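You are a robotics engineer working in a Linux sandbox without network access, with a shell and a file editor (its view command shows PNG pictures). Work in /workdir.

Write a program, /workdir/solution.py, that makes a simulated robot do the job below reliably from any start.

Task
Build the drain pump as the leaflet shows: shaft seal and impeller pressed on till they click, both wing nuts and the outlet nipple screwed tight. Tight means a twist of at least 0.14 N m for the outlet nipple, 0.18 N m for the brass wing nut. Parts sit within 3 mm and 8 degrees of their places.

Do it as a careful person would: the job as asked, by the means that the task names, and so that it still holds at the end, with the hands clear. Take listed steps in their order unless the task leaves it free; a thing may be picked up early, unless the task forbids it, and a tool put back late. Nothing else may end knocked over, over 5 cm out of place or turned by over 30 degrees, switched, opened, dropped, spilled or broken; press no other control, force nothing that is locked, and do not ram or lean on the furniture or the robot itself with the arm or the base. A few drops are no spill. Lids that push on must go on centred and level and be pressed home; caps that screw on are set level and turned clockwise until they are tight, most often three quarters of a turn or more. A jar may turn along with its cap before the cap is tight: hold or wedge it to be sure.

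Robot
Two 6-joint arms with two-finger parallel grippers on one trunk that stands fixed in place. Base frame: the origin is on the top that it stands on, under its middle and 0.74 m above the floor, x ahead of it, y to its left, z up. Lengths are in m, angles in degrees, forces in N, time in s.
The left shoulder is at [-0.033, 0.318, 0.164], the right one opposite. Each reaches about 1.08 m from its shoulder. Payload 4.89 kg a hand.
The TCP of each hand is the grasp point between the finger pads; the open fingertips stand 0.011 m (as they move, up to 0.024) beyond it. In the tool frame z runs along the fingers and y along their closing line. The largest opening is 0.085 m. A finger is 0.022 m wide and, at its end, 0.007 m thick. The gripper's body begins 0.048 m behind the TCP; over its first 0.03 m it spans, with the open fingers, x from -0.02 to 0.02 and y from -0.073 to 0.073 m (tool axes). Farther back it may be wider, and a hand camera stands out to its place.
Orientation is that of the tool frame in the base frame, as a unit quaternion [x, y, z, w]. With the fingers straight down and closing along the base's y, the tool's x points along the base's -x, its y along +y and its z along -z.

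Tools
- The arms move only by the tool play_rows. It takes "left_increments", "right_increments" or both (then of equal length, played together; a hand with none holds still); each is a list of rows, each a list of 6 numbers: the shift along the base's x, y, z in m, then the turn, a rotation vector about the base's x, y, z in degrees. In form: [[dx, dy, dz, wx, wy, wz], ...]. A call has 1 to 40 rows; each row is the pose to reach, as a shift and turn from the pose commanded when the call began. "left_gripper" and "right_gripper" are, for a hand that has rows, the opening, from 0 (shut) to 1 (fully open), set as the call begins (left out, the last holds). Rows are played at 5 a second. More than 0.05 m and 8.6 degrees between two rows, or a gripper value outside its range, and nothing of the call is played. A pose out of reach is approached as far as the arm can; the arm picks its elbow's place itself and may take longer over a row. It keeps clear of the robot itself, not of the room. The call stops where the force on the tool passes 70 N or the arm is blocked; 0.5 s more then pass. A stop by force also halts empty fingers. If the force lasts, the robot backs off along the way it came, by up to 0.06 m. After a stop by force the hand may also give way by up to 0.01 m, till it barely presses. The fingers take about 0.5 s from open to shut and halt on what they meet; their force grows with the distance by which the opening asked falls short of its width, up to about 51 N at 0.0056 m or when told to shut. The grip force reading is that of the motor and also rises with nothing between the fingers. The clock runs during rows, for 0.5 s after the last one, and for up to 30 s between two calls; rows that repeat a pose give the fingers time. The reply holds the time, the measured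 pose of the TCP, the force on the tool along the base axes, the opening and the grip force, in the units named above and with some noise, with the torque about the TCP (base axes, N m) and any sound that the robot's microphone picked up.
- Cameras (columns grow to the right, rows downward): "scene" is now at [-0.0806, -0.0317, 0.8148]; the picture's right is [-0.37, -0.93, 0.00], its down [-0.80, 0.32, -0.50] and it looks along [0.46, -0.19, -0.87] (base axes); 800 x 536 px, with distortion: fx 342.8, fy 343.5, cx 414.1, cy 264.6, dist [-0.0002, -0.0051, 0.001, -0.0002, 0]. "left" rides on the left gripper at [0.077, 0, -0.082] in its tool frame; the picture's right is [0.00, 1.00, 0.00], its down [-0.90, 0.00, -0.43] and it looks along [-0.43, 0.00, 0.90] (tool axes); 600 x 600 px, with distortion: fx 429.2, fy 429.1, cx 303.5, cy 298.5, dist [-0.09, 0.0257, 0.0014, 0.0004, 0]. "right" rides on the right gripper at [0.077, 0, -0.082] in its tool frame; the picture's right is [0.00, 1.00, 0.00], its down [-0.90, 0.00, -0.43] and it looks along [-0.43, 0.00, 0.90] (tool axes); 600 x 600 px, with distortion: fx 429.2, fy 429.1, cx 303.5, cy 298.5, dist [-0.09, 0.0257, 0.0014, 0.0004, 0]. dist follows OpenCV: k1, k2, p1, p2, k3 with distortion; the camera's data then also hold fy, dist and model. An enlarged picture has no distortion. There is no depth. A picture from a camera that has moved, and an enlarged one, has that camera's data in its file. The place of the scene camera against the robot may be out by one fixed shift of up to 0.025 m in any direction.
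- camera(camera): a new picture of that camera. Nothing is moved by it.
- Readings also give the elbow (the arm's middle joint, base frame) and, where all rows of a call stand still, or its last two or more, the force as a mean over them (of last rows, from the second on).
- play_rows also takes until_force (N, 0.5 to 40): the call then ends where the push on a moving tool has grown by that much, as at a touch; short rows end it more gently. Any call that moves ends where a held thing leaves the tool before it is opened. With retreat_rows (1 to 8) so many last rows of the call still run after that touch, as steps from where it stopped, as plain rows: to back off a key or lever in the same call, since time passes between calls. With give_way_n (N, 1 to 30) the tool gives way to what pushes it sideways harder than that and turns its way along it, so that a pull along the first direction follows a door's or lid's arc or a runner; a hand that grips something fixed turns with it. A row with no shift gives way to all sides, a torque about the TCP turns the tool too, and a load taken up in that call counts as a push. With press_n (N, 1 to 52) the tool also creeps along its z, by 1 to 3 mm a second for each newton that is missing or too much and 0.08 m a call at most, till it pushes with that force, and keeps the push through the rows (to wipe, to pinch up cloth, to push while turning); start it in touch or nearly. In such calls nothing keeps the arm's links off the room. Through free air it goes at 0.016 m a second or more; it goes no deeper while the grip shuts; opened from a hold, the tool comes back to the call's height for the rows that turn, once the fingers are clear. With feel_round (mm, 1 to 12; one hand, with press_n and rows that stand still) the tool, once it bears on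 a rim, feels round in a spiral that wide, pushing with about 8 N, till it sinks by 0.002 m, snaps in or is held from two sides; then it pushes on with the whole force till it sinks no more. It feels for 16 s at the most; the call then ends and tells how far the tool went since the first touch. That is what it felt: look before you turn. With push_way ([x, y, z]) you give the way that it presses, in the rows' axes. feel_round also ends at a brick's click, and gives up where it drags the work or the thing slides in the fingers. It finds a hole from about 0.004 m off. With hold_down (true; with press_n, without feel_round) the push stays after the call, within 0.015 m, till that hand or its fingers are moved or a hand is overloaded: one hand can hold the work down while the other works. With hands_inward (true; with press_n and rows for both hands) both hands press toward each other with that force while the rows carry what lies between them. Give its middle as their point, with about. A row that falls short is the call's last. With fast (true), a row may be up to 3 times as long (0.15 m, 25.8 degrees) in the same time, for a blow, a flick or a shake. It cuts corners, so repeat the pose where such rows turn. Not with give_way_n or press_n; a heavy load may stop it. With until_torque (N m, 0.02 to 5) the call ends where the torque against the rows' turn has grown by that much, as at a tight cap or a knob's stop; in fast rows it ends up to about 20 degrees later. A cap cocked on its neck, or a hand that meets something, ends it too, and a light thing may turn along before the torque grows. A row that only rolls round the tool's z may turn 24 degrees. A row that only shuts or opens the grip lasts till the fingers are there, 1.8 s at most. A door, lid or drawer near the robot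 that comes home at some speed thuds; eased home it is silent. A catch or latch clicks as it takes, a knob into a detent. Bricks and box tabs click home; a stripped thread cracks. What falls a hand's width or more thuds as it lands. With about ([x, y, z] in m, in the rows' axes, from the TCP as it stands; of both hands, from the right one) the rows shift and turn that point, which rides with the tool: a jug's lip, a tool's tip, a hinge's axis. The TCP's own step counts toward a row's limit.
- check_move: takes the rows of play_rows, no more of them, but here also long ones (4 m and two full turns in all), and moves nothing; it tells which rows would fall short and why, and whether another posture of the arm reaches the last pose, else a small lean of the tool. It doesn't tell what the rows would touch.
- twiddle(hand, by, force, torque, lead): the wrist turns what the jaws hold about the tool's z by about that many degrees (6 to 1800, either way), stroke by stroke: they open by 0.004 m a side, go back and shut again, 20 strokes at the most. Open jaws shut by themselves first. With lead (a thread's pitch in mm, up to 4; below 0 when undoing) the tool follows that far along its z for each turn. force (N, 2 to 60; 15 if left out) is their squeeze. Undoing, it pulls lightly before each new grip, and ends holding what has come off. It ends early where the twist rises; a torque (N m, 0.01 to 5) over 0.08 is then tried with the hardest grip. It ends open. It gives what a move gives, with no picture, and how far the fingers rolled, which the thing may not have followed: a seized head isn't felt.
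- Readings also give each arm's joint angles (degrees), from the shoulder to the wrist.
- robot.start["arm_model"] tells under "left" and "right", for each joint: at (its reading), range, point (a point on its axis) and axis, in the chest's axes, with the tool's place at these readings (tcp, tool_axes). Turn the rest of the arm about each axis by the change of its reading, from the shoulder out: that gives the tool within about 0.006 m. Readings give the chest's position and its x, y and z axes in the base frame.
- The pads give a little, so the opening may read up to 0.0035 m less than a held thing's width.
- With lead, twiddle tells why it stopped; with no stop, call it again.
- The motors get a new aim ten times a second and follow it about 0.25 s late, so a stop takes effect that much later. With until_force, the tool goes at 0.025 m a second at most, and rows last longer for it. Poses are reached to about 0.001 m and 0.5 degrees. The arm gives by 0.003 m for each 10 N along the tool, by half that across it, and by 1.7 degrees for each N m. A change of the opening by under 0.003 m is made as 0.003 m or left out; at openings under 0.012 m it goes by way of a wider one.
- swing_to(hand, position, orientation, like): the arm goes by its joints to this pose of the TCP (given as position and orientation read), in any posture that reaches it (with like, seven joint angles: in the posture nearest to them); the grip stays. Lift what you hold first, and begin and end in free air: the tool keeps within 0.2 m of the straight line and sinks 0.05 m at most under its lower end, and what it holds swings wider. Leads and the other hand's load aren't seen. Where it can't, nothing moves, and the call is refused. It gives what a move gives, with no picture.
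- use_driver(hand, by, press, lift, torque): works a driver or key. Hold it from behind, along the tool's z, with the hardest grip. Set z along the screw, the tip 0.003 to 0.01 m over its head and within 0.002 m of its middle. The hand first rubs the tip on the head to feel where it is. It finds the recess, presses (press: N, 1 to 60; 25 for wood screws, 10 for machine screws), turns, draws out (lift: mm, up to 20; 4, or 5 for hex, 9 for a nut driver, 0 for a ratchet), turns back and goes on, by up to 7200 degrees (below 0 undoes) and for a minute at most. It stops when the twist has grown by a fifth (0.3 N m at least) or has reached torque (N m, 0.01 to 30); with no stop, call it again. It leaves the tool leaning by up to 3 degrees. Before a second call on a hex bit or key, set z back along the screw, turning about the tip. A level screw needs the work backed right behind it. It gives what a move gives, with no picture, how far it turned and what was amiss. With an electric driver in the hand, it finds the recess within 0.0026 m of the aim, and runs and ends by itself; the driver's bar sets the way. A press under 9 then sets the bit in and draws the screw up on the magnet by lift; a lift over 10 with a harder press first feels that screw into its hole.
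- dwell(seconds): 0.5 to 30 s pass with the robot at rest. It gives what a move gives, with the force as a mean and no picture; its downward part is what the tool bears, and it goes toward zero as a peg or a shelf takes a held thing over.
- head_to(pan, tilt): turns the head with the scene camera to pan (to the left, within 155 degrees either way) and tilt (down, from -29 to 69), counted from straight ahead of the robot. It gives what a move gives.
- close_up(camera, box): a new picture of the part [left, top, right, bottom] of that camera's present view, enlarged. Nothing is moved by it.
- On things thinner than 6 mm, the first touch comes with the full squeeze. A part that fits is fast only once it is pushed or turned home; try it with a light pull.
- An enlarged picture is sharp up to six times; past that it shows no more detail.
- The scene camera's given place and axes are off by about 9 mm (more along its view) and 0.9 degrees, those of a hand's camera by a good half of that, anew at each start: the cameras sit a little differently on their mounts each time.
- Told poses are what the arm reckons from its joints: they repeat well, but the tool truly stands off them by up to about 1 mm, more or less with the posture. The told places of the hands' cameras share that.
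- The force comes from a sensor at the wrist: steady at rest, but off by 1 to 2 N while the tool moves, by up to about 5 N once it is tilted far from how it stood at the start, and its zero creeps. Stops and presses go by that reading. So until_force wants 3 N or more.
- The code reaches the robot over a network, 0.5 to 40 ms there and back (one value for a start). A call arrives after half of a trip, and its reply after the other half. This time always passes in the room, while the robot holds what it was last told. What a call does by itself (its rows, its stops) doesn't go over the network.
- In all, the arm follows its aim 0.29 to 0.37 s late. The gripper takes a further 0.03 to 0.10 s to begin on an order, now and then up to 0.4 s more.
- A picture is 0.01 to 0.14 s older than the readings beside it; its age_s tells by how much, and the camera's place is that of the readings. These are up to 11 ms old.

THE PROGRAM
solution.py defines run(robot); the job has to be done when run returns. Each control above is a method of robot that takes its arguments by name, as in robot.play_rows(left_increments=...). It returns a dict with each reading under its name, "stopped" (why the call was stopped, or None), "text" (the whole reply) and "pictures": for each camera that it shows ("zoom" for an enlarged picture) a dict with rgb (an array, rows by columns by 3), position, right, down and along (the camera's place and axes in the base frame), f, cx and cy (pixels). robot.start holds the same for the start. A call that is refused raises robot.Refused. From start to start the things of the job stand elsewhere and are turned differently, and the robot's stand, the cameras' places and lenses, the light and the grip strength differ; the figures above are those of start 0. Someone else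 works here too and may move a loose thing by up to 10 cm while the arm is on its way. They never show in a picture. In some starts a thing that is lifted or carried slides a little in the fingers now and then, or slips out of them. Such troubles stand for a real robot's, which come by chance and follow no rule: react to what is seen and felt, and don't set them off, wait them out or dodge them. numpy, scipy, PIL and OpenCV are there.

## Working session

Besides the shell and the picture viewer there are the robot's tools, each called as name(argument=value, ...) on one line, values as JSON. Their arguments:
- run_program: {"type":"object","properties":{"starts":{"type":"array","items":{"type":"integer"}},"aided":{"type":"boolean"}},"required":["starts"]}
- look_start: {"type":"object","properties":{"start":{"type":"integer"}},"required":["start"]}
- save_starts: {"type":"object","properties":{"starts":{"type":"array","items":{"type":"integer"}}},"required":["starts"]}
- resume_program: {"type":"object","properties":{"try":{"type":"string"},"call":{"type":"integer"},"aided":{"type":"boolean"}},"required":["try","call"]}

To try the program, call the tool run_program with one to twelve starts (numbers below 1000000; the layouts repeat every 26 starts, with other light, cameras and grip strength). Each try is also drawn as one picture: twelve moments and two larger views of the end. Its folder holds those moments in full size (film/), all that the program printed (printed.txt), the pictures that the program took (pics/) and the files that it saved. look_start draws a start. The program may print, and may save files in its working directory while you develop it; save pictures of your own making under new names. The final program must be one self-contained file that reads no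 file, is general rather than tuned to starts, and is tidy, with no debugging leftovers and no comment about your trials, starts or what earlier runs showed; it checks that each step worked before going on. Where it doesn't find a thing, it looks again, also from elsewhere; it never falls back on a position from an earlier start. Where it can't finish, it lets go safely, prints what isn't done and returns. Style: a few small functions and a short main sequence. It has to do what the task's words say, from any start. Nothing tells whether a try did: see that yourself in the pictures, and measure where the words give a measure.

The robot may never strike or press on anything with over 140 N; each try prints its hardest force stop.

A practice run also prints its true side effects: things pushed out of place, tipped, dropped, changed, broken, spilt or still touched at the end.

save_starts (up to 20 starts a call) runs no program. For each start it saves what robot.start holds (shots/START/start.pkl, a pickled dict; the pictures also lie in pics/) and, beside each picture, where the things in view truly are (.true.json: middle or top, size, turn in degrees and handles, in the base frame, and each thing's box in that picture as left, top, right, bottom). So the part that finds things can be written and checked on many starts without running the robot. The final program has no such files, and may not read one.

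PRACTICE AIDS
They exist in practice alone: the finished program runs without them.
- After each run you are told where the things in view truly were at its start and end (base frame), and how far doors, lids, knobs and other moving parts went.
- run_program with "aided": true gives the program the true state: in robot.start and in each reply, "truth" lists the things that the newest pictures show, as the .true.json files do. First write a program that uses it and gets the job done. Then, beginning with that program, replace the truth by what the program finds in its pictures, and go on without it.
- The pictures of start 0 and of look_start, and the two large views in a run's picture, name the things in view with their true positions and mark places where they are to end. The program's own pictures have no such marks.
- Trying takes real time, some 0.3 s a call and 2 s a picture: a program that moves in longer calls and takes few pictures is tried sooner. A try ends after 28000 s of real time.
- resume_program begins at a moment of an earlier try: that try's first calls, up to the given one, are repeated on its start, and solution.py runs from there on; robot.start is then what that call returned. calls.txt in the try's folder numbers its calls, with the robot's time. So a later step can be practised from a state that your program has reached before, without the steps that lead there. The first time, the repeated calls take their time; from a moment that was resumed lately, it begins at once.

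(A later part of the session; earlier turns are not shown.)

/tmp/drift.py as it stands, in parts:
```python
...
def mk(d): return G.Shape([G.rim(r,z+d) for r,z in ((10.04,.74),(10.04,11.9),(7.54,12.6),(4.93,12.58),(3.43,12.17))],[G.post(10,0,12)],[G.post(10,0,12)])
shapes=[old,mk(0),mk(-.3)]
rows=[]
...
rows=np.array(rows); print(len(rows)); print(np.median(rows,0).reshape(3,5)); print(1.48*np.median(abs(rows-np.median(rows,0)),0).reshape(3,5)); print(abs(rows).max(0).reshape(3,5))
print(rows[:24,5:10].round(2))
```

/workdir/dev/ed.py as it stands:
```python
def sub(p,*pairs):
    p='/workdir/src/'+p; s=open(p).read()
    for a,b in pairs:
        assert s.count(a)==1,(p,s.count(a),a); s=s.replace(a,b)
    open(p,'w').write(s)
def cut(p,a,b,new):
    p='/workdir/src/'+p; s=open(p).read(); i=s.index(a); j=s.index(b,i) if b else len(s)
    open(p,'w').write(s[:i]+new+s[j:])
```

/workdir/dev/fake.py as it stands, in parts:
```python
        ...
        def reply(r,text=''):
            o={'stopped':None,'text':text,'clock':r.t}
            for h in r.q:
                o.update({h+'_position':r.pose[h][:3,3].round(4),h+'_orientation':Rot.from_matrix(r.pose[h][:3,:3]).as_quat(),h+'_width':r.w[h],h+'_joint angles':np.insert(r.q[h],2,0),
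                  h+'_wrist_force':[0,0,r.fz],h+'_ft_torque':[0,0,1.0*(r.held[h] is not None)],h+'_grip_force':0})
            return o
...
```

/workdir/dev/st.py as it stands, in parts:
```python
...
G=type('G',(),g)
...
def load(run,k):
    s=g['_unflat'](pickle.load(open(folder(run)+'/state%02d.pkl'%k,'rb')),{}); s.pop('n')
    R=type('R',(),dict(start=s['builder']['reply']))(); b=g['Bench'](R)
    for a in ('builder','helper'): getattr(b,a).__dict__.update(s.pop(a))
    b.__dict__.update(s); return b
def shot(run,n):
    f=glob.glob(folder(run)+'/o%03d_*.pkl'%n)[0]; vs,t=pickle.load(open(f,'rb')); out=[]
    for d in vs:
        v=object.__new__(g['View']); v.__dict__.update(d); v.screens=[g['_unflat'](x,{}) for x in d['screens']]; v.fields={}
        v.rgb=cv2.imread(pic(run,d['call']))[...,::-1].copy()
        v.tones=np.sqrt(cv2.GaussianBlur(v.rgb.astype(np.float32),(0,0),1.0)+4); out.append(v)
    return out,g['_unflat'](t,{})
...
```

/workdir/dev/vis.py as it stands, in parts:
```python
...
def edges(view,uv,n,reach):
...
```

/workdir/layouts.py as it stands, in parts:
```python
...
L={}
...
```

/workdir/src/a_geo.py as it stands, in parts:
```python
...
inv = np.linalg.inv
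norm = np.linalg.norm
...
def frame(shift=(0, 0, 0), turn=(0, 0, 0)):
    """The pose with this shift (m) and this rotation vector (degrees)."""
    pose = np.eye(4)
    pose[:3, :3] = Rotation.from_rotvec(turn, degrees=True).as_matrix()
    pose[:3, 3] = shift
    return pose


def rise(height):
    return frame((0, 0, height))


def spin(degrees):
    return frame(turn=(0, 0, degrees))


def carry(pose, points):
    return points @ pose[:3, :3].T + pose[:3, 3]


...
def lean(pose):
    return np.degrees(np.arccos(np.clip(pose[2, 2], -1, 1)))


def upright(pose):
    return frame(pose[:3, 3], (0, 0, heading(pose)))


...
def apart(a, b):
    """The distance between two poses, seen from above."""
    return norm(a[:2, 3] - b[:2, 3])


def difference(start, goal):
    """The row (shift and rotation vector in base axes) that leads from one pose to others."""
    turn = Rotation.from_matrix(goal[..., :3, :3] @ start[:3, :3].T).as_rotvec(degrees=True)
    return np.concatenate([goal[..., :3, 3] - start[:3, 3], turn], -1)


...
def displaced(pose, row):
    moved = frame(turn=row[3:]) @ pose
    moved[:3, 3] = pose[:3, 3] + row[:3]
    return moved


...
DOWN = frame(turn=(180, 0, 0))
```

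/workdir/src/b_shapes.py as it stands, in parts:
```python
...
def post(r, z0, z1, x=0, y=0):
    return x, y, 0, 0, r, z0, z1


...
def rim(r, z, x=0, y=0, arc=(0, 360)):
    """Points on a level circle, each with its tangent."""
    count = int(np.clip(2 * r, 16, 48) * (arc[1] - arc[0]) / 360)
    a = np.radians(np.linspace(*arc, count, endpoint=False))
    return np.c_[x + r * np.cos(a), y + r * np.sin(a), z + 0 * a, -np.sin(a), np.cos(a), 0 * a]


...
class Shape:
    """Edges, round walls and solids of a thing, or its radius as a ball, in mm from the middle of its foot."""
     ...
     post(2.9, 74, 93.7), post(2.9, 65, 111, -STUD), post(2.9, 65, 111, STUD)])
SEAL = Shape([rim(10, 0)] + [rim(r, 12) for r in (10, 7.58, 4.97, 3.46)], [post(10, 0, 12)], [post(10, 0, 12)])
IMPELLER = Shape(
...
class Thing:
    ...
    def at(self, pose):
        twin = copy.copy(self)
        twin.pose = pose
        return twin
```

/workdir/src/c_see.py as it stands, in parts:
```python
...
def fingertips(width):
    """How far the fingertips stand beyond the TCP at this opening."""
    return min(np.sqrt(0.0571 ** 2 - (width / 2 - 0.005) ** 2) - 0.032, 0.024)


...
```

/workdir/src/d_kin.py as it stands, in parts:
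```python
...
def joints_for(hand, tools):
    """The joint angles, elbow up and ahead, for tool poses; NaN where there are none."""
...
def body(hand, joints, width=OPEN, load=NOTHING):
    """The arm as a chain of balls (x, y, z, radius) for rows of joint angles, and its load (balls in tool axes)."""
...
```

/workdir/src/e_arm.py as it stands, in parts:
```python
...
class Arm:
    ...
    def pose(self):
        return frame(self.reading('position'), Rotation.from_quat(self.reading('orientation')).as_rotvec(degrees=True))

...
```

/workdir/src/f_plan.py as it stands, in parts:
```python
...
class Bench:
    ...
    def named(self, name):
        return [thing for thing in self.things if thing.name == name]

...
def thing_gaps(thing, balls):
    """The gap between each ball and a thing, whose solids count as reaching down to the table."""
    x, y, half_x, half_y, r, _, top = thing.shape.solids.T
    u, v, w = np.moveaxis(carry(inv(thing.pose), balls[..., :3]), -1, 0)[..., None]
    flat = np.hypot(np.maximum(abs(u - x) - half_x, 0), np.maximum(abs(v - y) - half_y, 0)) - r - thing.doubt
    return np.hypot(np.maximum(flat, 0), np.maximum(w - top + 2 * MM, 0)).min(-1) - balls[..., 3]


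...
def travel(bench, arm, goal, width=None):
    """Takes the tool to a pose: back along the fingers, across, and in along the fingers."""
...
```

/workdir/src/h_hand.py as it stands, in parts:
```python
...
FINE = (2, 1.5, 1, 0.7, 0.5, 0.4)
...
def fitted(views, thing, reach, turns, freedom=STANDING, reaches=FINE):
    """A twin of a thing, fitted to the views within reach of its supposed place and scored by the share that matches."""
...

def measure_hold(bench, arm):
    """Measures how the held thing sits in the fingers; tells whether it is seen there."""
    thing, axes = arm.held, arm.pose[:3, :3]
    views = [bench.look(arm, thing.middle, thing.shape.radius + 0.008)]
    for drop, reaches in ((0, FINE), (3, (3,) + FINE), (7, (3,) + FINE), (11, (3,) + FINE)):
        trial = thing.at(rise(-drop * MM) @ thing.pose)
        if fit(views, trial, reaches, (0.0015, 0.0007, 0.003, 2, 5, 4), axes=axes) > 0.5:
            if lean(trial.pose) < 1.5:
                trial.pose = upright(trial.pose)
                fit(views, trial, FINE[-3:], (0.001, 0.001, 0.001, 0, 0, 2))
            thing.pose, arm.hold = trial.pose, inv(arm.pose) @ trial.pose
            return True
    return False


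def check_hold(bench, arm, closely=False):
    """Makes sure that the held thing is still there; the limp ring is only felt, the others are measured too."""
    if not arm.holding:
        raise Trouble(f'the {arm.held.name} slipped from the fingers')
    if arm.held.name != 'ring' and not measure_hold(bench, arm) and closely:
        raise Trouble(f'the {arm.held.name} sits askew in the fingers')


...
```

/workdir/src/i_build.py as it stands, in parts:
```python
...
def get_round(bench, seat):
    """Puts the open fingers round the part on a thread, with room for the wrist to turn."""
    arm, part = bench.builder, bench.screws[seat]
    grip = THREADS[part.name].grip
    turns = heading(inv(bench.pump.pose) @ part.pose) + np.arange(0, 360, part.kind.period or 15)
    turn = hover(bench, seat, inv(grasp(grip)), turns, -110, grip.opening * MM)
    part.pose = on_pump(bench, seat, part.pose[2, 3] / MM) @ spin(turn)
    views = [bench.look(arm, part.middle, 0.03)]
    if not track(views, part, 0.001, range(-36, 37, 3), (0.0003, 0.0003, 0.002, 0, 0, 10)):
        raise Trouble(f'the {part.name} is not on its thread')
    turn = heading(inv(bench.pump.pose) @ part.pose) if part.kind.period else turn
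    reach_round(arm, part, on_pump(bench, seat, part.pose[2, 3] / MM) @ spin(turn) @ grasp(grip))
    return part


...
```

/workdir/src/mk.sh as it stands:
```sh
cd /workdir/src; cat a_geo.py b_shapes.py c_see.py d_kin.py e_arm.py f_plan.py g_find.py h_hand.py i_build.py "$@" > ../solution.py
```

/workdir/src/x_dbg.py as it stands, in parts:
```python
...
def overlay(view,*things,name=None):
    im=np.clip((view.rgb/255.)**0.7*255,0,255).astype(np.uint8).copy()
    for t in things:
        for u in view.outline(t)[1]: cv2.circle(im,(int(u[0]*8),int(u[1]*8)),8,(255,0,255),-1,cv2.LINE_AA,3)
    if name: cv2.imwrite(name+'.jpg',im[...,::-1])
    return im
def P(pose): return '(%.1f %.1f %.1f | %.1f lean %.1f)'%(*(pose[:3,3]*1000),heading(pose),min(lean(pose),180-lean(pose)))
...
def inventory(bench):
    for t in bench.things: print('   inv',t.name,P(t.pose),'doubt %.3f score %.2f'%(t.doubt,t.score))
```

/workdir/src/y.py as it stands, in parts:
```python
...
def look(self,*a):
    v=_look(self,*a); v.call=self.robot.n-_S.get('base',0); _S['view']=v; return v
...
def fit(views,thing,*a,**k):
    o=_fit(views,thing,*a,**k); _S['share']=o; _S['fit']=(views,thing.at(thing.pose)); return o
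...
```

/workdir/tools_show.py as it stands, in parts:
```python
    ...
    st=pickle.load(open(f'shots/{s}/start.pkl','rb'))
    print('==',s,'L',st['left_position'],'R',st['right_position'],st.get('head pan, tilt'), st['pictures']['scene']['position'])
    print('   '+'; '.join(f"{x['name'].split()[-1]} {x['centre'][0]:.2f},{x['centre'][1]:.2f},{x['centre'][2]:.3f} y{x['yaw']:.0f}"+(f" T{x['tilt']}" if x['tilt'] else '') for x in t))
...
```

View /workdir/v/a.png

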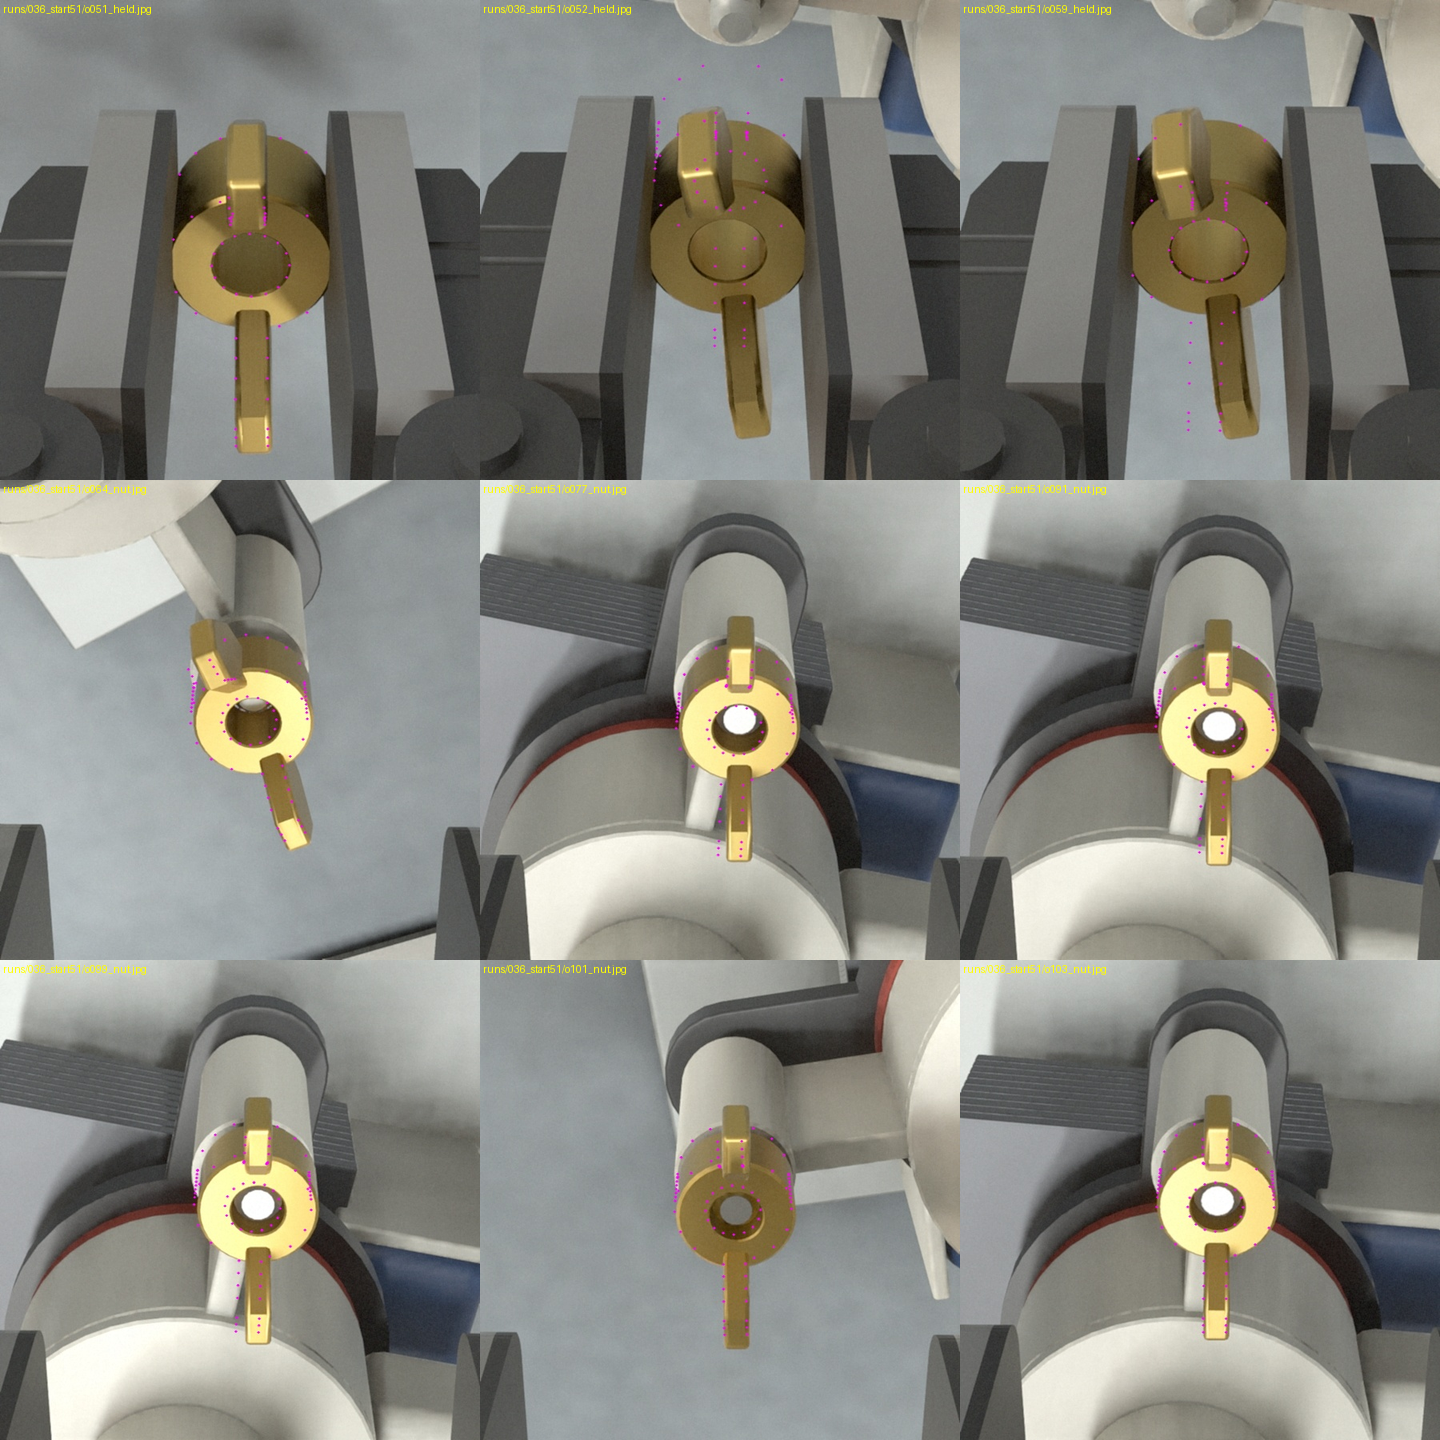

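```bash
cd /workdir; python3 - <<'P'
s=open('/tmp/drift.py').read()
s=s.replace("shapes=[old,mk(0),mk(-.3)]","""def mk2(C,w): return G.Shape([G.rim(r,z) for r,z in C],w,[G.post(10,0,12)])
C=((10.04,.74),(10.04,11.9),(7.54,12.6),(4.93,12.58),(3.43,12.17))
shapes=[mk2(C,[]),mk2(C[2:],[]),mk2(C[:2],[])]""").replace("print(rows[:24,5:10].round(2))","")
open('/tmp/drift2.py','w').write(s)
P
python3 /tmp/drift2.py; grep -n -B3 -A3 "holds housing False" runs/036_start62/log.txt | cut -c1-160; awk '/^STEP 8/,/^STEP 9/' runs/036_start58/log.txt | cut -c1-170 | head -40
```

```text
77
[[-0.891  0.181  0.975  0.887  0.6  ]
 [-0.93   0.177  1.166  0.922  0.838]
 [-0.145  0.177  0.161  0.789  0.219]]
[[0.437 0.207 0.46  0.09  0.319]
 [0.343 0.2   0.516 0.115 0.255]
 [0.326 0.219 0.432 0.11  0.191]]
[[2.123 0.689 2.749 1.    6.907]
 [2.33  0.677 3.305 1.    6.326]
 [1.389 0.721 2.442 1.    2.718]]
151-  r:reach_rou #234 t=338 (199.6 270.5 60.1 | -44.2 lean 0.1) w=45.5 g=0 F=[ 0.2  0.2 -0.1] T=[-0.03  0.02  0.01]  
152-  r:take    #236 t=341 (199.7 270.4 85.1 | -44.2 lean 0.1) w=30.1 g=37 F=[-0.2 -0.2 -1.1] T=[ 0.03 -0.06  0.  ]  
153-   holds housing True (200.0 270.8 25.5 | -103.7 lean 0.0) share 0.83 o047_held hold (0.4 -0.2 59.6 | 59.6 lean 0.1)
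154:   holds housing False (195.6 79.1 114.6 | -93.4 lean 1.3) share 0.23 o048_held hold (0.4 -0.2 59.6 | 59.6 lean 0.1)
155-   track motor True (196.4 78.9 0.0 | -93.6 lean 0.0) share 0.74 o049_pump
156-  r:line_up #243 t=348 (196.3 78.3 178.6 | -33.8 lean 0.3) w=30.1 g=37 F=[ 0.4  0.1 -0.8] T=[-0.01  0.03  0.02]  
157:   holds housing False (196.7 79.0 107.6 | -92.3 lean 2.1) share 0.27 o050_held hold (0.4 -0.2 59.6 | 59.6 lean 0.1)
158-TROUBLE the housing sits askew in the fingers ['lay_housing', 'line_up', 'check_hold']
159:   holds housing False (199.9 -149.5 17.3 | 177.8 lean 0.6) share 0.23 o051_held hold (0.4 -0.2 59.6 | 59.6 lean 0.1)
160-  r:set_down #248 t=354 (199.7 -149.7 72.9 | -123.7 lean 0.4) w=30.1 g=37 F=[-0.3 -1.   3.4] T=[0.15 0.06 0.07]  
161-  r:lower   #249 t=356 (200.2 -149.4 60.5 | -123.8 lean 0.2) w=30.1 g=36 F=[0.1 0.6 0.3] T=[-0.06 -0.04  0.04] stopped in row 8 (right hand): the force on t
162-  r:release #251 t=360 (199.8 -149.7 110.4 | -123.8 lean 0.4) w=46.1 g=0 F=[ 0.3  0.1 -0.5] T=[-0.03  0.03  0.01]  
STEP 8 put the housing on call 161 t=226 cpu=28
   track housing True (732.7 -507.0 0.0 | -87.9 lean 0.0) share 0.91 o033_housing
   track housing True (732.6 -507.1 0.0 | -87.9 lean 0.0) share 0.88 o034_housing
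  r:reach_rou #169 t=239 (732.2 -506.7 62.9 | -28.0 lean 0.2) w=46.4 g=0 F=[0.  0.  0.4] T=[0.03 0.01 0.01]  
  r:reach_rou #170 t=240 (732.0 -506.8 59.9 | -28.0 lean 0.2) w=46.4 g=0 F=[0.1 0.2 0.2] T=[-0.01  0.03  0.02]  
  r:take    #172 t=243 (732.1 -506.8 84.9 | -28.0 lean 0.3) w=0.0 g=28 F=[ 0.2  0.  -0.2] T=[ 0.01  0.02 -0.01] stopped in row 4 (right hand): the held thing left the too
TROUBLE the housing slipped from the fingers ['lay_housing', 'fetch', 'take', 'check_hold']
  r:free_hand #173 t=246 (731.4 -506.4 200.2 | -28.0 lean 0.3) w=0.0 g=28 F=[ 0.1 -0.1 -0.6] T=[0.02 0.02 0.  ]  
  r:release #175 t=250 (731.0 -506.5 250.1 | -28.0 lean 0.3) w=46.4 g=0 F=[ 0.1  0.2 -0.6] T=[0.01 0.01 0.  ]  
  l:free_hand #176 t=251 (361.4 286.1 419.7 | -179.9 lean 0.2) w=85.1 g=0 F=[-0.5  0.3  0.3] T=[-0.04 -0.06 -0.01]  
   seen housing (734.1 -504.1 0.0 | -85.7 lean 0.0) doubt 0.012 score 0.76
   seen nut (487.4 -548.7 0.0 | 122.8 lean 0.0) doubt 0.012 score 0.61
   track housing True (733.8 -505.0 0.0 | -85.8 lean 0.0) share 0.89 o035_housing
   track housing True (733.7 -505.1 0.0 | -85.8 lean 0.0) share 0.86 o036_housing
  r:reach_rou #184 t=262 (733.4 -505.0 62.8 | -25.8 lean 0.1) w=46.4 g=0 F=[0.5 0.  0.5] T=[0.03 0.07 0.01]  
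  r:reach_rou #185 t=263 (733.3 -505.0 59.5 | -25.8 lean 0.1) w=46.4 g=0 F=[-0.2 -0.3  0.2] T=[ 0.07 -0.01  0.  ]  
  r:take    #187 t=266 (733.3 -505.2 84.8 | -25.8 lean 0.0) w=0.0 g=31 F=[-0.2  0.2 -0.3] T=[ 0.   -0.02 -0.04] stopped in row 4 (right hand): the held thing left the too
TROUBLE the housing slipped from the fingers ['lay_housing', 'fetch', 'take', 'check_hold']
  r:free_hand #188 t=269 (733.2 -504.9 200.3 | -25.8 lean 0.0) w=0.0 g=30 F=[ 0.2  0.3 -0.1] T=[-0.02  0.03  0.  ]  
  r:release #190 t=273 (732.9 -504.9 250.2 | -25.8 lean 0.0) w=46.1 g=0 F=[ 0.1 -0.1 -0.2] T=[ 0.04  0.03 -0.01]  
  l:free_hand #191 t=274 (361.4 286.1 419.7 | -179.9 lean 0.2) w=85.1 g=0 F=[-0.3  0.2  0.1] T=[-0.02 -0.04 -0.01]  
   seen housing (740.8 -504.7 0.0 | -84.7 lean 0.0) doubt 0.012 score 0.78
   seen nut (486.8 -548.3 0.0 | 122.4 lean 0.0) doubt 0.012 score 0.62
   track housing True (740.2 -505.7 0.0 | -84.8 lean 0.0) share 0.88 o037_housing
   track housing True (740.2 -505.8 0.0 | -84.8 lean 0.0) share 0.86 o038_housing
  r:reach_rou #199 t=285 (740.4 -506.0 63.0 | -39.8 lean 0.1) w=46.1 g=0 F=[0.  0.3 0.7] T=[-0.02  0.    0.01]  
  r:reach_rou #200 t=286 (740.3 -505.7 60.3 | -39.8 lean 0.1) w=46.1 g=0 F=[0.  0.1 0.8] T=[-0.01  0.01  0.01]  
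  r:take    #202 t=289 (740.2 -505.6 85.1 | -39.8 lean 0.1) w=28.8 g=38 F=[-0.3  0.1 -1.1] T=[ 0.02 -0.05  0.01]  
   holds housing True (740.5 -505.8 25.6 | -84.7 lean 0.0) share 0.76 o039_held hold (-0.3 -0.3 59.5 | 44.9 lean 0.1)
   holds housing True (298.7 -251.9 125.3 | 128.3 lean 0.0) share 0.78 o040_held hold (-0.2 -0.0 59.6 | 45.0 lean 0.2)
   track motor True (298.0 -251.9 0.0 | 128.5 lean 0.0) share 0.87 o041_pump
  r:line_up #209 t=298 (297.6 -252.0 179.5 | 173.7 lean 0.4) w=28.8 g=38 F=[ 0.5  0.6 -0.5] T=[-0.09  0.11  0.03]  
   holds housing True (297.6 -251.6 120.0 | 128.8 lean 0.0) share 0.75 o042_held hold (-0.3 0.3 59.5 | 44.9 lean 0.4)
   track motor True (297.9 -251.9 0.0 | 128.5 lean 0.0) share 0.87 o043_pump
  r:line_up #213 t=300 (298.5 -252.1 172.9 | 173.2 lean 0.4) w=28.8 g=38 F=[ 0.3  0.  -0.7] T=[0.01 0.06 0.02]  
  r:lower   #214 t=304 (298.5 -252.5 131.1 | 173.2 lean 0.2) w=28.8 g=38 F=[ 0.4 -0.2  1.6] T=[0.04 0.16 0.03] stopped in row 20 (right hand): the force on the tool chang
  r:release #216 t=308 (298.4 -252.5 181.0 | 173.2 lean 0.2) w=46.4 g=0 F=[ 0.4  0.2 -0.5] T=[-0.03  0.06 -0.02]  
  r:attempt #217 t=309 (298.4 -252.5 181.0 | 173.2 lean 0.2) w=46.4 g=0 F=[ 0.3  0.2 -0.4] T=[-0.02  0.05 -0.02]  
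STEP 9 start the first wing nut call 217 t=309 cpu=35
```

```bash
cd /workdir; python3 - <<'P'
s=open('/tmp/drift2.py').read()
s=s.replace("shapes=[mk2(C,[]),mk2(C[2:],[]),mk2(C[:2],[])]","shapes=[mk2([(10,.6),(10,11.7)]+[(r*k,z-.2) for r,z in C[2:]],[G.post(10,0,12)]) for k in (.992,.988,.984)]")
open('/tmp/drift3.py','w').write(s)
P
python3 /tmp/drift3.py
cat > /tmp/e5.py <<'P'
import sys; sys.path.insert(0,'dev')
from ed import *
cut('h_hand.py','def measure_hold(','def check_hold(','''def measure_hold(bench, arm):
    """Measures how the held thing sits in the fingers, where it may have slid or turned; tells whether it is seen."""
    thing, trials = arm.held, []
    views = [bench.look(arm, thing.middle, thing.shape.radius + 0.008)]
    for turn, drop in itertools.product((0, 8, -8, 16, -16) if thing.kind.period else (0,), (0, 3, 7, 11)):
        trial = thing.at(rise(-drop * MM) @ thing.pose @ spin(turn))
        trial.score = fit(views, trial, (3,) * bool(trials) + FINE, (0.0015, 0.0007, 0.003, 2, 5, 4), axes=arm.pose[:3, :3])
        trials.append(trial)
        if trial.score > 0.72:
            break
    best = max(trials, key=lambda trial: trial.score)
    if best.score > 0.5 and lean(best.pose) < 1.5:
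        best.pose = upright(best.pose)
        fit(views, best, FINE[-3:], (0.001, 0.001, 0.001, 0, 0, 2))
    if best.score > 0.5:
        thing.pose, arm.hold = best.pose, inv(arm.pose) @ best.pose
    return best.score > 0.5


''')
sub('i_build.py',("(0.0003, 0.0003, 0.002, 0, 0, 10)","(0.001, 0.001, 0.0015, 0, 0, 10)"))
P
python3 /tmp/e5.py
cat > /tmp/mh.py <<'P'
import sys,re,glob,time; sys.path.insert(0,'/workdir/dev')
from st import *
MM=.001
def test(run,n,n0):
    vs,_=shot(run,n); v0,t0=shot(run,n0); hold=np.linalg.inv(v0[0].tool)@t0.pose
    t0.pose=vs[0].tool@hold
    arm=type('A',(),dict(held=t0,pose=vs[0].tool,hold=hold))(); b=type('B',(),dict(look=lambda *a:vs[0]))()
    c=time.process_time(); ok=G.measure_hold(b,arm); print(run,n,ok,G.P(np.linalg.inv(hold)@G.DOWN),G.P(np.linalg.inv(arm.hold)@G.DOWN),round(G.fit(vs,t0.at(t0.pose),(.4,)),2),'cpu %.1f'%(time.process_time()-c))
    return G.overlay(vs[0],t0)[...,::-1]
ims=[test('036_start62',48,47),test('036_start62',50,47),test('036_start51',52,51),test('036_start51',59,58)]
cv2.imwrite('/workdir/v/a.png',np.hstack([cv2.resize(i,(450,450)) for i in ims]))
for n in (64,77,91,93,99,101):
    vs,t=shot('036_start51',n); p=t.pose.copy(); tw=G.fitted(vs,t,.001,range(-36,37,3),(.001,.001,.0015,0,0,10)); print(n,round(tw.score,2),G.difference(p,tw.pose)*[1e3,1e3,1e3,1,1,1])
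P
python3 /tmp/mh.py
```

```text
77
[[-0.571  0.179  0.342  0.9    0.744]
 [-0.506  0.178  0.224  0.908  0.765]
 [-0.364  0.177  0.043  0.913  0.773]]
[[0.418 0.198 0.514 0.074 0.331]
 [0.386 0.195 0.545 0.073 0.287]
 [0.411 0.19  0.528 0.061 0.285]]
[[1.734 0.687 3.437 1.    6.998]
 [1.613 0.682 3.584 1.    7.115]
 [1.484 0.673 3.771 1.    7.387]]
036_start62 48 False (0.4 -0.2 59.6 | 59.6 lean 0.1) (0.4 -0.2 59.6 | 59.6 lean 0.1) 0.31 cpu 0.5
036_start62 50 False (0.4 -0.2 59.6 | 59.6 lean 0.1) (0.4 -0.2 59.6 | 59.6 lean 0.1) 0.3 cpu 0.5
036_start51 52 True (-0.6 -0.2 24.9 | 179.3 lean 0.3) (-0.7 -0.4 24.7 | 171.0 lean 0.3) 0.79 cpu 0.1
036_start51 59 True (-0.2 -0.1 25.7 | -179.3 lean 0.3) (-0.3 -0.4 25.2 | 169.8 lean 0.2) 0.79 cpu 0.1
64 0.74 [-0.105  0.345  0.272  0.     0.    -1.913]
77 0.79 [-0.448 -0.005 -0.085  0.     0.     2.623]
91 0.79 [-0.263  0.424  0.54   0.     0.     1.767]
93 0.79 [-0.452  0.46   0.284  0.     0.     3.761]
99 0.8 [-0.457  0.463  0.415  0.     0.     3.85 ]
101 0.89 [-0.527 -0.027  0.603  0.     0.     0.081]
```

View /workdir/v/a.png

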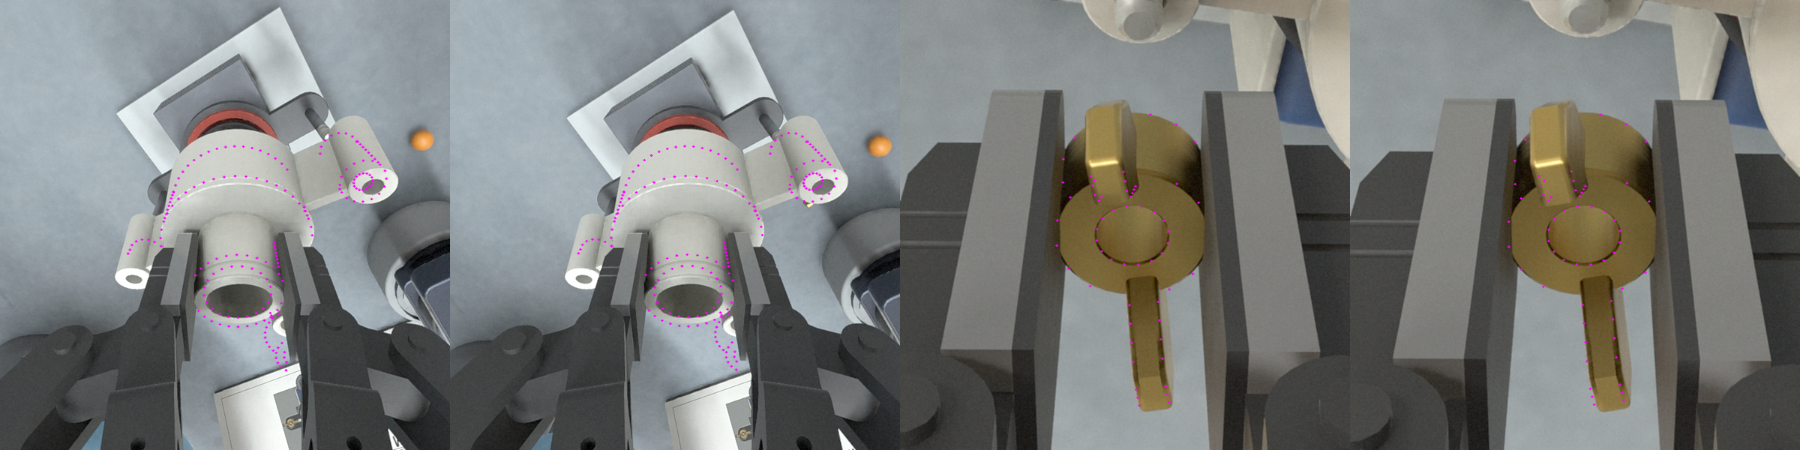

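```bash
cd /workdir; cat > /tmp/e6.py <<'P'
import sys; sys.path.insert(0,'dev')
from ed import *
sub('h_hand.py',("""    for turn, drop in itertools.product((0, 8, -8, 16, -16) if thing.kind.period else (0,), (0, 3, 7, 11)):
        trial = thing.at(rise(-drop * MM) @ thing.pose @ spin(turn))
""","""    swings = [(0, 0)] + [pair for angle in (7, -7, 14, -14) for pair in ((0, angle), (angle, 0))]
    for (tilt, turn), drop in itertools.product(swings, (0, 3, 7, 11)):
        trial = thing.at(rise(-drop * MM) @ arm.pose @ frame(turn=(0, tilt, 0)) @ arm.hold @ spin(turn))
"""))
sub('b_shapes.py',("SEAL = Shape([rim(10, 0)] + [rim(r, 12) for r in (10, 7.58, 4.97, 3.46)], [post(10, 0, 12)], [post(10, 0, 12)])",
"SEAL = Shape([rim(10, 0.6), rim(10, 11.7), rim(7.42, 12.4), rim(4.85, 12.4), rim(3.38, 12)],\n             [post(10, 0, 12)], [post(10, 0, 12)])"))
P
python3 /tmp/e6.py; python3 /tmp/mh.py | head -4; grep -n -B12 "TROUBLE the left hand did not" runs/036_start56/log.txt | cut -c1-200 | head -5; grep -n "^29[0-9] \|^30[0-9] " runs/036_start56/calls.txt | cut -c1-250
```

```text
036_start62 48 False (0.4 -0.2 59.6 | 59.6 lean 0.1) (0.4 -0.2 59.6 | 59.6 lean 0.1) 0.31 cpu 0.9
036_start62 50 False (0.4 -0.2 59.6 | 59.6 lean 0.1) (0.4 -0.2 59.6 | 59.6 lean 0.1) 0.3 cpu 0.8
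036_start51 52 True (-0.6 -0.2 24.9 | 179.3 lean 0.3) (-0.7 -0.3 24.8 | 171.1 lean 0.3) 0.79 cpu 0.1
036_start51 59 True (-0.2 -0.1 25.7 | -179.3 lean 0.3) (-0.3 -0.4 25.2 | 169.8 lean 0.2) 0.79 cpu 0.1
192-   MISS (31.9 278.9 28.4 | -64.6 lean 24.0) [ 52.1 -31.1 154.3  99.8  95.5 167.5] clock: 470.7
193-left_position: [0.0366, 0.2695, 0.0524]
194-left_orientation: [0.822, -0.531, -0.175, -0.113]
195-left_wrist_force: [-0.1, 0.1, 0.7]
196-left_ft_torque: [-0.04, -0.04, -0.01]
290:290 461.2 s play_rows
291:291 465.0 s play_rows
292:292 468.7 s play_rows
293:293 468.7 s close_up
294:294 469.7 s play_rows
295:295 470.7 s play_rows
296:296 471.8 s play_rows
297:297 475.4 s play_rows
298:298 480.1 s play_rows
299:299 483.1 s play_rows
300:300 488.8 s play_rows
301:301 488.8 s close_up
302:302 488.8 s close_up
303:303 490.7 s play_rows
304:304 492.2 s play_rows
305:305 493.0 s play_rows
306:306 493.9 s play_rows
307:307 496.7 s play_rows
308:308 497.8 s play_rows
309:309 501.3 s play_rows
```

```bash
cd /workdir; cat > /tmp/h62.py <<'P'
import sys; sys.path.insert(0,'/workdir/dev')
from st import *
MM=.001
vs,_=shot('036_start62',48); v0,t0=shot('036_start62',47); hold=np.linalg.inv(v0[0].tool)@t0.pose; tool=vs[0].tool
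res=[]
import itertools
for tx,ty,tz,d in itertools.product((0,),(-14,-7,0,7,14),(-14,-7,0,7,14),(0,4,8,12)):
    t=t0.at(G.rise(-d*MM)@tool@G.frame(turn=(tx,ty,0))@hold@G.spin(tz))
    s=G.fit(vs,t,(5,4,3,3)+G.FINE,(.005,.001,.005,3,10,10),axes=tool[:3,:3]); res.append((s,ty,tz,d,t))
res.sort(key=lambda r:-r[0])
for s,ty,tz,d,t in res[:5]: print(round(s,2),ty,tz,d,G.difference(hold,np.linalg.inv(tool)@t.pose)*[1e3,1e3,1e3,1,1,1])
cv2.imwrite('/workdir/v/a.png',np.hstack([G.overlay(v0[0],t0)[...,::-1],G.overlay(vs[0],res[0][4])[...,::-1]]))
P
python3 /tmp/h62.py; sed -n 196,215p runs/036_start56/log.txt | cut -c1-100 | head -0; cat dev/why.py | head -30
```

```text
0.87 14 -7 0 [11.789  0.267 -1.534  0.264 16.628  0.078]
0.57 14 14 0 [ 11.977   0.348  -1.66   -2.148  16.685 -15.764]
0.52 14 0 0 [11.812  0.299  0.234 -0.315 13.185 -0.224]
0.49 7 -7 4 [10.121  0.085  0.854  0.586 11.93   4.79 ]
0.48 7 0 4 [ 9.758 -0.299  1.791  0.642 12.196  0.062]
import sys; sys.path.insert(0,'/workdir/dev')
from fake import *
np.set_printoptions(precision=3,suppress=True,linewidth=170)
def why(g,b,arm,thing,tilts=None):
    G=type('G',(),g); grip=G.GRIPS[thing.name]; tilts=tilts or G.TILTS
    print(arm.hand,'range',G.turn_range(b,arm),'now',arm.joints.round())
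    rows=[]
    for turn in grip.turns:
        for tilt in tilts:
            pose=thing.pose@G.grasp(grip,turn,tilt); q=G.joints_for(arm.hand,np.array([G.backed(pose),pose]))
            if not np.isfinite(q).all(): continue
            balls=G.body(arm.hand,q,grip.opening*.001); lw=G.leeway(b,balls,[thing]); i=np.unravel_index(lw.argmin(),lw.shape)
            per={t.name:G.thing_gaps(t,balls[i]).round(3) for t in b.things if t is not thing}; k=min(per,key=per.get)
            o=b.other(arm); best=max((G.ball_gaps(balls,G.body(o.hand,w,o.width)[0]).min(),w[0]) for c,w in G.waiting_places(b,o))
            rows.append((min(lw.min(),best[0]-.03),turn,tilt,q[1].round(),round(lw.min(),3),i,k,per[k],np.round(best,3)))
    for r in sorted(rows,key=lambda r:-r[0])[:4]: print('  ',r)
if __name__=='__main__':
    g,robot,T=simulate(int(sys.argv[1])); b=robot.bench
    for t in b.named(sys.argv[2]):
        print(t.pose[:3,3],t.doubt)
        for arm in (b.builder,b.helper): why(g,b,arm,t)
```

View /workdir/v/a.png

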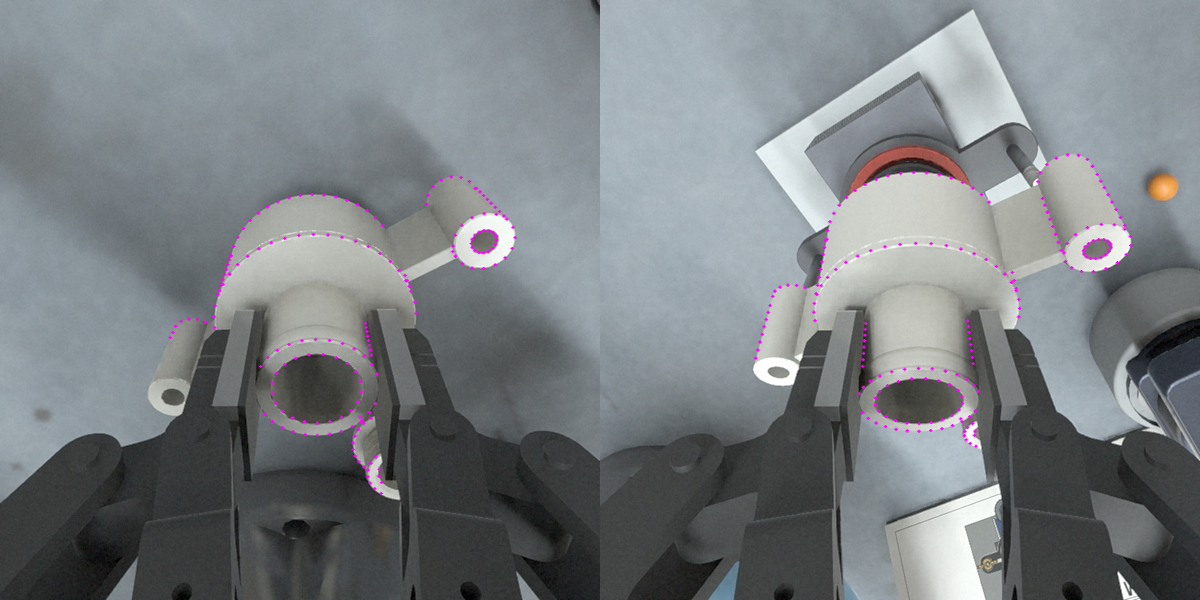

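```bash
cd /workdir; cat > /tmp/lag.py <<'P'
import sys; sys.path.insert(0,'/workdir/dev')
from st import *
from scipy.spatial.transform import Rotation as Rot
MM=.001
def replay(run,k,n0,n1,name):
    b=load(run,k); v0,t0=shot(run,n0); v1,_=shot(run,n1); arm=b.builder
    th=min(b.named(name),key=lambda t:G.apart(t.pose,t0.pose)); b.things.remove(th); b.loose[name]-=1
    arm.held=t0; arm.hold=np.linalg.inv(v0[0].tool)@t0.pose; arm.asked=0
    def setp(p):
        arm.reply=dict(arm.reply); arm.reply.update({'right_position':p[:3,3],'right_orientation':Rot.from_matrix(p[:3,:3]).as_quat(),'right_joint angles':np.insert(G.joints_for('right',p)[0],2,0),'right_width':v0[0].width})
    setp(v0[0].tool); calls=[]
    def play(rows,width=None,**o):
        p=arm.pose; P=[p]+[G.displaced(p,r) for r in np.array(rows)]; calls.append(P); setp(P[-1])
    arm.play=play
    G.travel(b,arm,v1[0].tool)
    pts=t0.shape.edges[:,:3]
    for tau in (0.001,.15,.25):
        worst={}
        for P in calls:
            Q=G.joints_for('right',np.array(P)); t=np.arange(0,len(P)*.2+.5,.02); aim=np.transpose([np.interp(t,np.arange(len(P))*.2,q) for q in Q.T]); x=aim[0].copy(); out=[]
            for a in aim: x=x+(a-x)*min(.02/tau,1); out.append(x)
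            B=G.body('right',np.array(out),arm.width,np.pad(G.carry(arm.hold,pts),((0,0),(0,1))))[:,52:]
            for o in b.things:
                oo=o.at(o.pose); oo.doubt=0; worst[o.name]=min(worst.get(o.name,9),G.thing_gaps(oo,B).min()-.002)
        print(run,tau,{k:round(float(v)*1000) for k,v in worst.items() if v<.04},[len(P) for P in calls])
replay('036_start51',9,51,52,'nut'); replay('036_start51',9,58,59,'nut'); replay('036_start62',8,47,48,'housing')
P
python3 /tmp/lag.py; grep "track motor" runs/036_start51/log.txt | sed -n '14,26p' | cut -c1-90
```

```text
036_start51 0.001 {'nipple': 32, 'motor': 13} [18, 18, 18]
036_start51 0.15 {'nipple': 32, 'motor': 13} [18, 18, 18]
036_start51 0.25 {'nipple': 32, 'motor': 14} [18, 18, 18]
036_start51 0.001 {'motor': 23} [12]
036_start51 0.15 {'motor': 22} [12]
036_start51 0.25 {'motor': 22} [12]
036_start62 0.001 {'motor': 16} [7, 20]
036_start62 0.15 {'motor': 16} [7, 20]
036_start62 0.25 {'motor': 16} [7, 20]
   track motor True (350.3 -360.9 0.0 | -123.9 lean 0.0) share 0.83 o060_pump
   track motor True (350.1 -360.8 0.0 | -123.7 lean 0.0) share 0.80 o062_pump
   track motor True (350.7 -360.1 0.0 | -123.7 lean 0.0) share 0.87 o063_pump
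   track motor True (350.5 -360.3 0.0 | -123.7 lean 0.0) share 0.87 o065_pump
   track motor True (353.1 -359.9 0.0 | -124.6 lean 0.0) share 0.89 o071_pump
   track motor True (353.1 -359.7 0.0 | -124.9 lean 0.0) share 0.85 o073_pump
   track motor True (353.0 -360.0 0.0 | -124.7 lean 0.0) share 0.91 o074_pump
   track motor True (352.5 -360.7 0.0 | -124.6 lean 0.0) share 0.93 o076_pump
   track motor True (352.6 -360.6 0.0 | -124.6 lean 0.0) share 0.94 o078_pump
   track motor True (351.8 -361.4 0.0 | -124.1 lean 0.0) share 0.84 o080_pump
   track motor True (353.0 -361.2 0.0 | -124.5 lean 0.0) share 0.90 o082_pump
   track motor True (352.3 -361.1 0.0 | -124.1 lean 0.0) share 0.85 o084_pump
   track motor True (353.2 -360.0 0.0 | -124.9 lean 0.0) share 0.92 o086_pump
```

```bash
cd /workdir; cat > /tmp/e7.py <<'P'
import sys; sys.path.insert(0,'dev')
from ed import *
sub('h_hand.py',("""for angle in (7, -7, 14, -14) for pair in ((0, angle), (angle, 0))]
""","""for angle in (7, -7, 14, -14, 21, -21) for pair in ((0, angle), (angle, 0))]
    pads = rise(fingertips(arm.width) - 6 * MM)
"""),("arm.pose @ frame(turn=(0, tilt, 0)) @ arm.hold @ spin(turn))","arm.pose @ pads @ frame(turn=(0, tilt, 0)) @ inv(pads) @ arm.hold @ spin(turn))"),
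("""    if arm.held.name != 'ring' and not measure_hold(bench, arm) and closely:
""","""    if arm.held.name != 'ring' and not (measure_hold(bench, arm) and lean(DOWN @ arm.hold) < 8) and closely:
"""))
P
python3 /tmp/e7.py; python3 /tmp/mh.py | head -4
python3 - <<'P'
import sys; sys.path.insert(0,'/workdir/dev')
from st import *
from layouts import L
print({(t['name']) for s in L for t in L[s]})
for s in L:
    for t in L[s]:
        if t['name'].split()[-1] not in G.KINDS: print(s,t['name'],t['centre'],t['size'])
b=load('036_start56',11); G.inventory(b)
def gaps(h,q,w,oq):
    B=G.body(h,q,w)[0]; o='left' if h=='right' else 'right'; O=G.body(o,oq,.028)[0]
    d=lambda A,C:np.linalg.norm(A[:,None,:3]-C[None,:,:3],axis=2)-A[:,None,3]-C[None,:,3]
    for n,M,i0 in (('own',d(B[38:],B[:22]),38),('mast',d(B,G.MAST),0),('other',d(B,O),0)):
        i,j=np.unravel_index(M.argmin(),M.shape); print('   ',n,i+i0,j,M.min().round(3))
q=np.array([52.1,-31.1,154.3,99.8,95.5,167.5]); gaps('left',q,.028,b.builder.joints)
vs,t=shot('036_start56',58); qq=G.joints_for('left',vs[-1].tool@G.rise(.026))[0]; print(qq); gaps('left',qq,.028,b.builder.joints)
lq=G.joints_for('left',G.frame((.1784,.112,.4193))@G.spin(135.1)@G.DOWN)[0]; print('left waits',lq)
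for n in (59,60,61):
    vs,t=shot('036_start56',n); print(n,G.P(vs[0].tool),G.joints_for('right',vs[0].tool))
    for d in (0,.04,.07): qq=G.joints_for('right',vs[0].tool@G.rise(d))[0]; print(' ',d); gaps('right',qq,.028,lq)
P
```

```text
{'check ball', 'drain pump motor', 'impeller', 'brass wing nut', 'small parts board', 'leaflet', 'pump housing', 'shaft seal', 'sealing ring', 'outlet nipple'}
   inv leaflet (-198.9 121.1 0.0 | 88.8 lean 0.0) doubt 0.012 score 0.28
   inv motor (214.4 2.7 0.0 | 110.5 lean 0.0) doubt 0.002 score 0.75
   inv ball (136.3 -112.0 0.0 | 0.0 lean 0.0) doubt 0.002 score 0.97
   inv board (-42.3 -147.6 0.0 | 85.5 lean 0.0) doubt 0.002 score 0.78
   inv nipple (125.4 213.0 0.0 | -5.0 lean 0.0) doubt 0.002 score 0.63
   inv nut (24.3 289.5 0.0 | 123.2 lean 0.0) doubt 0.012 score 0.63
    own 51 8 0.042
    mast 53 41 0.127
    other 47 53 0.151
[ 51.379 -29.641 158.183 105.174  95.787 166.853]
    own 38 5 0.027
    mast 53 40 0.13
    other 47 53 0.164
left waits [ 45.013 -24.278  97.998  73.721  90.      0.113]
59 (37.8 242.8 110.3 | -79.8 lean 23.6) [[ 76.842  22.949 108.698 153.489  80.848 -21.582]]
  0
    own 42 17 0.253
    mast 42 7 0.011
    other 55 9 0.029
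  0.04
    own 42 17 0.258
    mast 42 6 0.01
    other 55 9 0.021
  0.07
    own 42 17 0.263
    mast 42 4 0.01
    other 51 9 0.019
60 (38.5 242.8 110.8 | -78.2 lean 23.9) [[ 76.534  22.874 108.869 153.693  80.185 -23.342]]
  0
    own 42 17 0.253
    mast 42 7 0.013
    other 55 9 0.031
  0.04
    own 42 17 0.258
    mast 42 5 0.011
    other 55 9 0.022
  0.07
    own 42 17 0.263
    mast 42 4 0.011
    other 51 9 0.02
61 (36.3 241.8 110.2 | -80.3 lean 23.9) [[ 77.038  22.845 109.119 154.233  81.075 -20.902]]
  0
    own 42 17 0.252
    mast 42 7 0.009
    other 55 9 0.029
  0.04
    own 42 17 0.258
    mast 42 5 0.007
    other 55 9 0.021
  0.07
    own 42 17 0.263
    mast 42 4 0.008
    other 51 9 0.019Traceback (most recent call last):
  File "/tmp/mh.py", line 10, in <module>
    ims=[test('036_start62',48,47),test('036_start62',50,47),test('036_start51',52,51),test('036_start51',59,58)]
         ~~~~^^^^^^^^^^^^^^^^^^^^^
  File "/tmp/mh.py", line 8, in test
    c=time.process_time(); ok=G.measure_hold(b,arm); print(run,n,ok,G.P(np.linalg.inv(hold)@G.DOWN),G.P(np.linalg.inv(arm.hold)@G.DOWN),round(G.fit(vs,t0.at(t0.pose),(.4,)),2),'cpu %.1f'%(time.process_time()-c))
                              ~~~~~~~~~~~~~~^^^^^^^
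  File "h_hand", line 95, in measure_hold
AttributeError: 'A' object has no attribute 'width'
```

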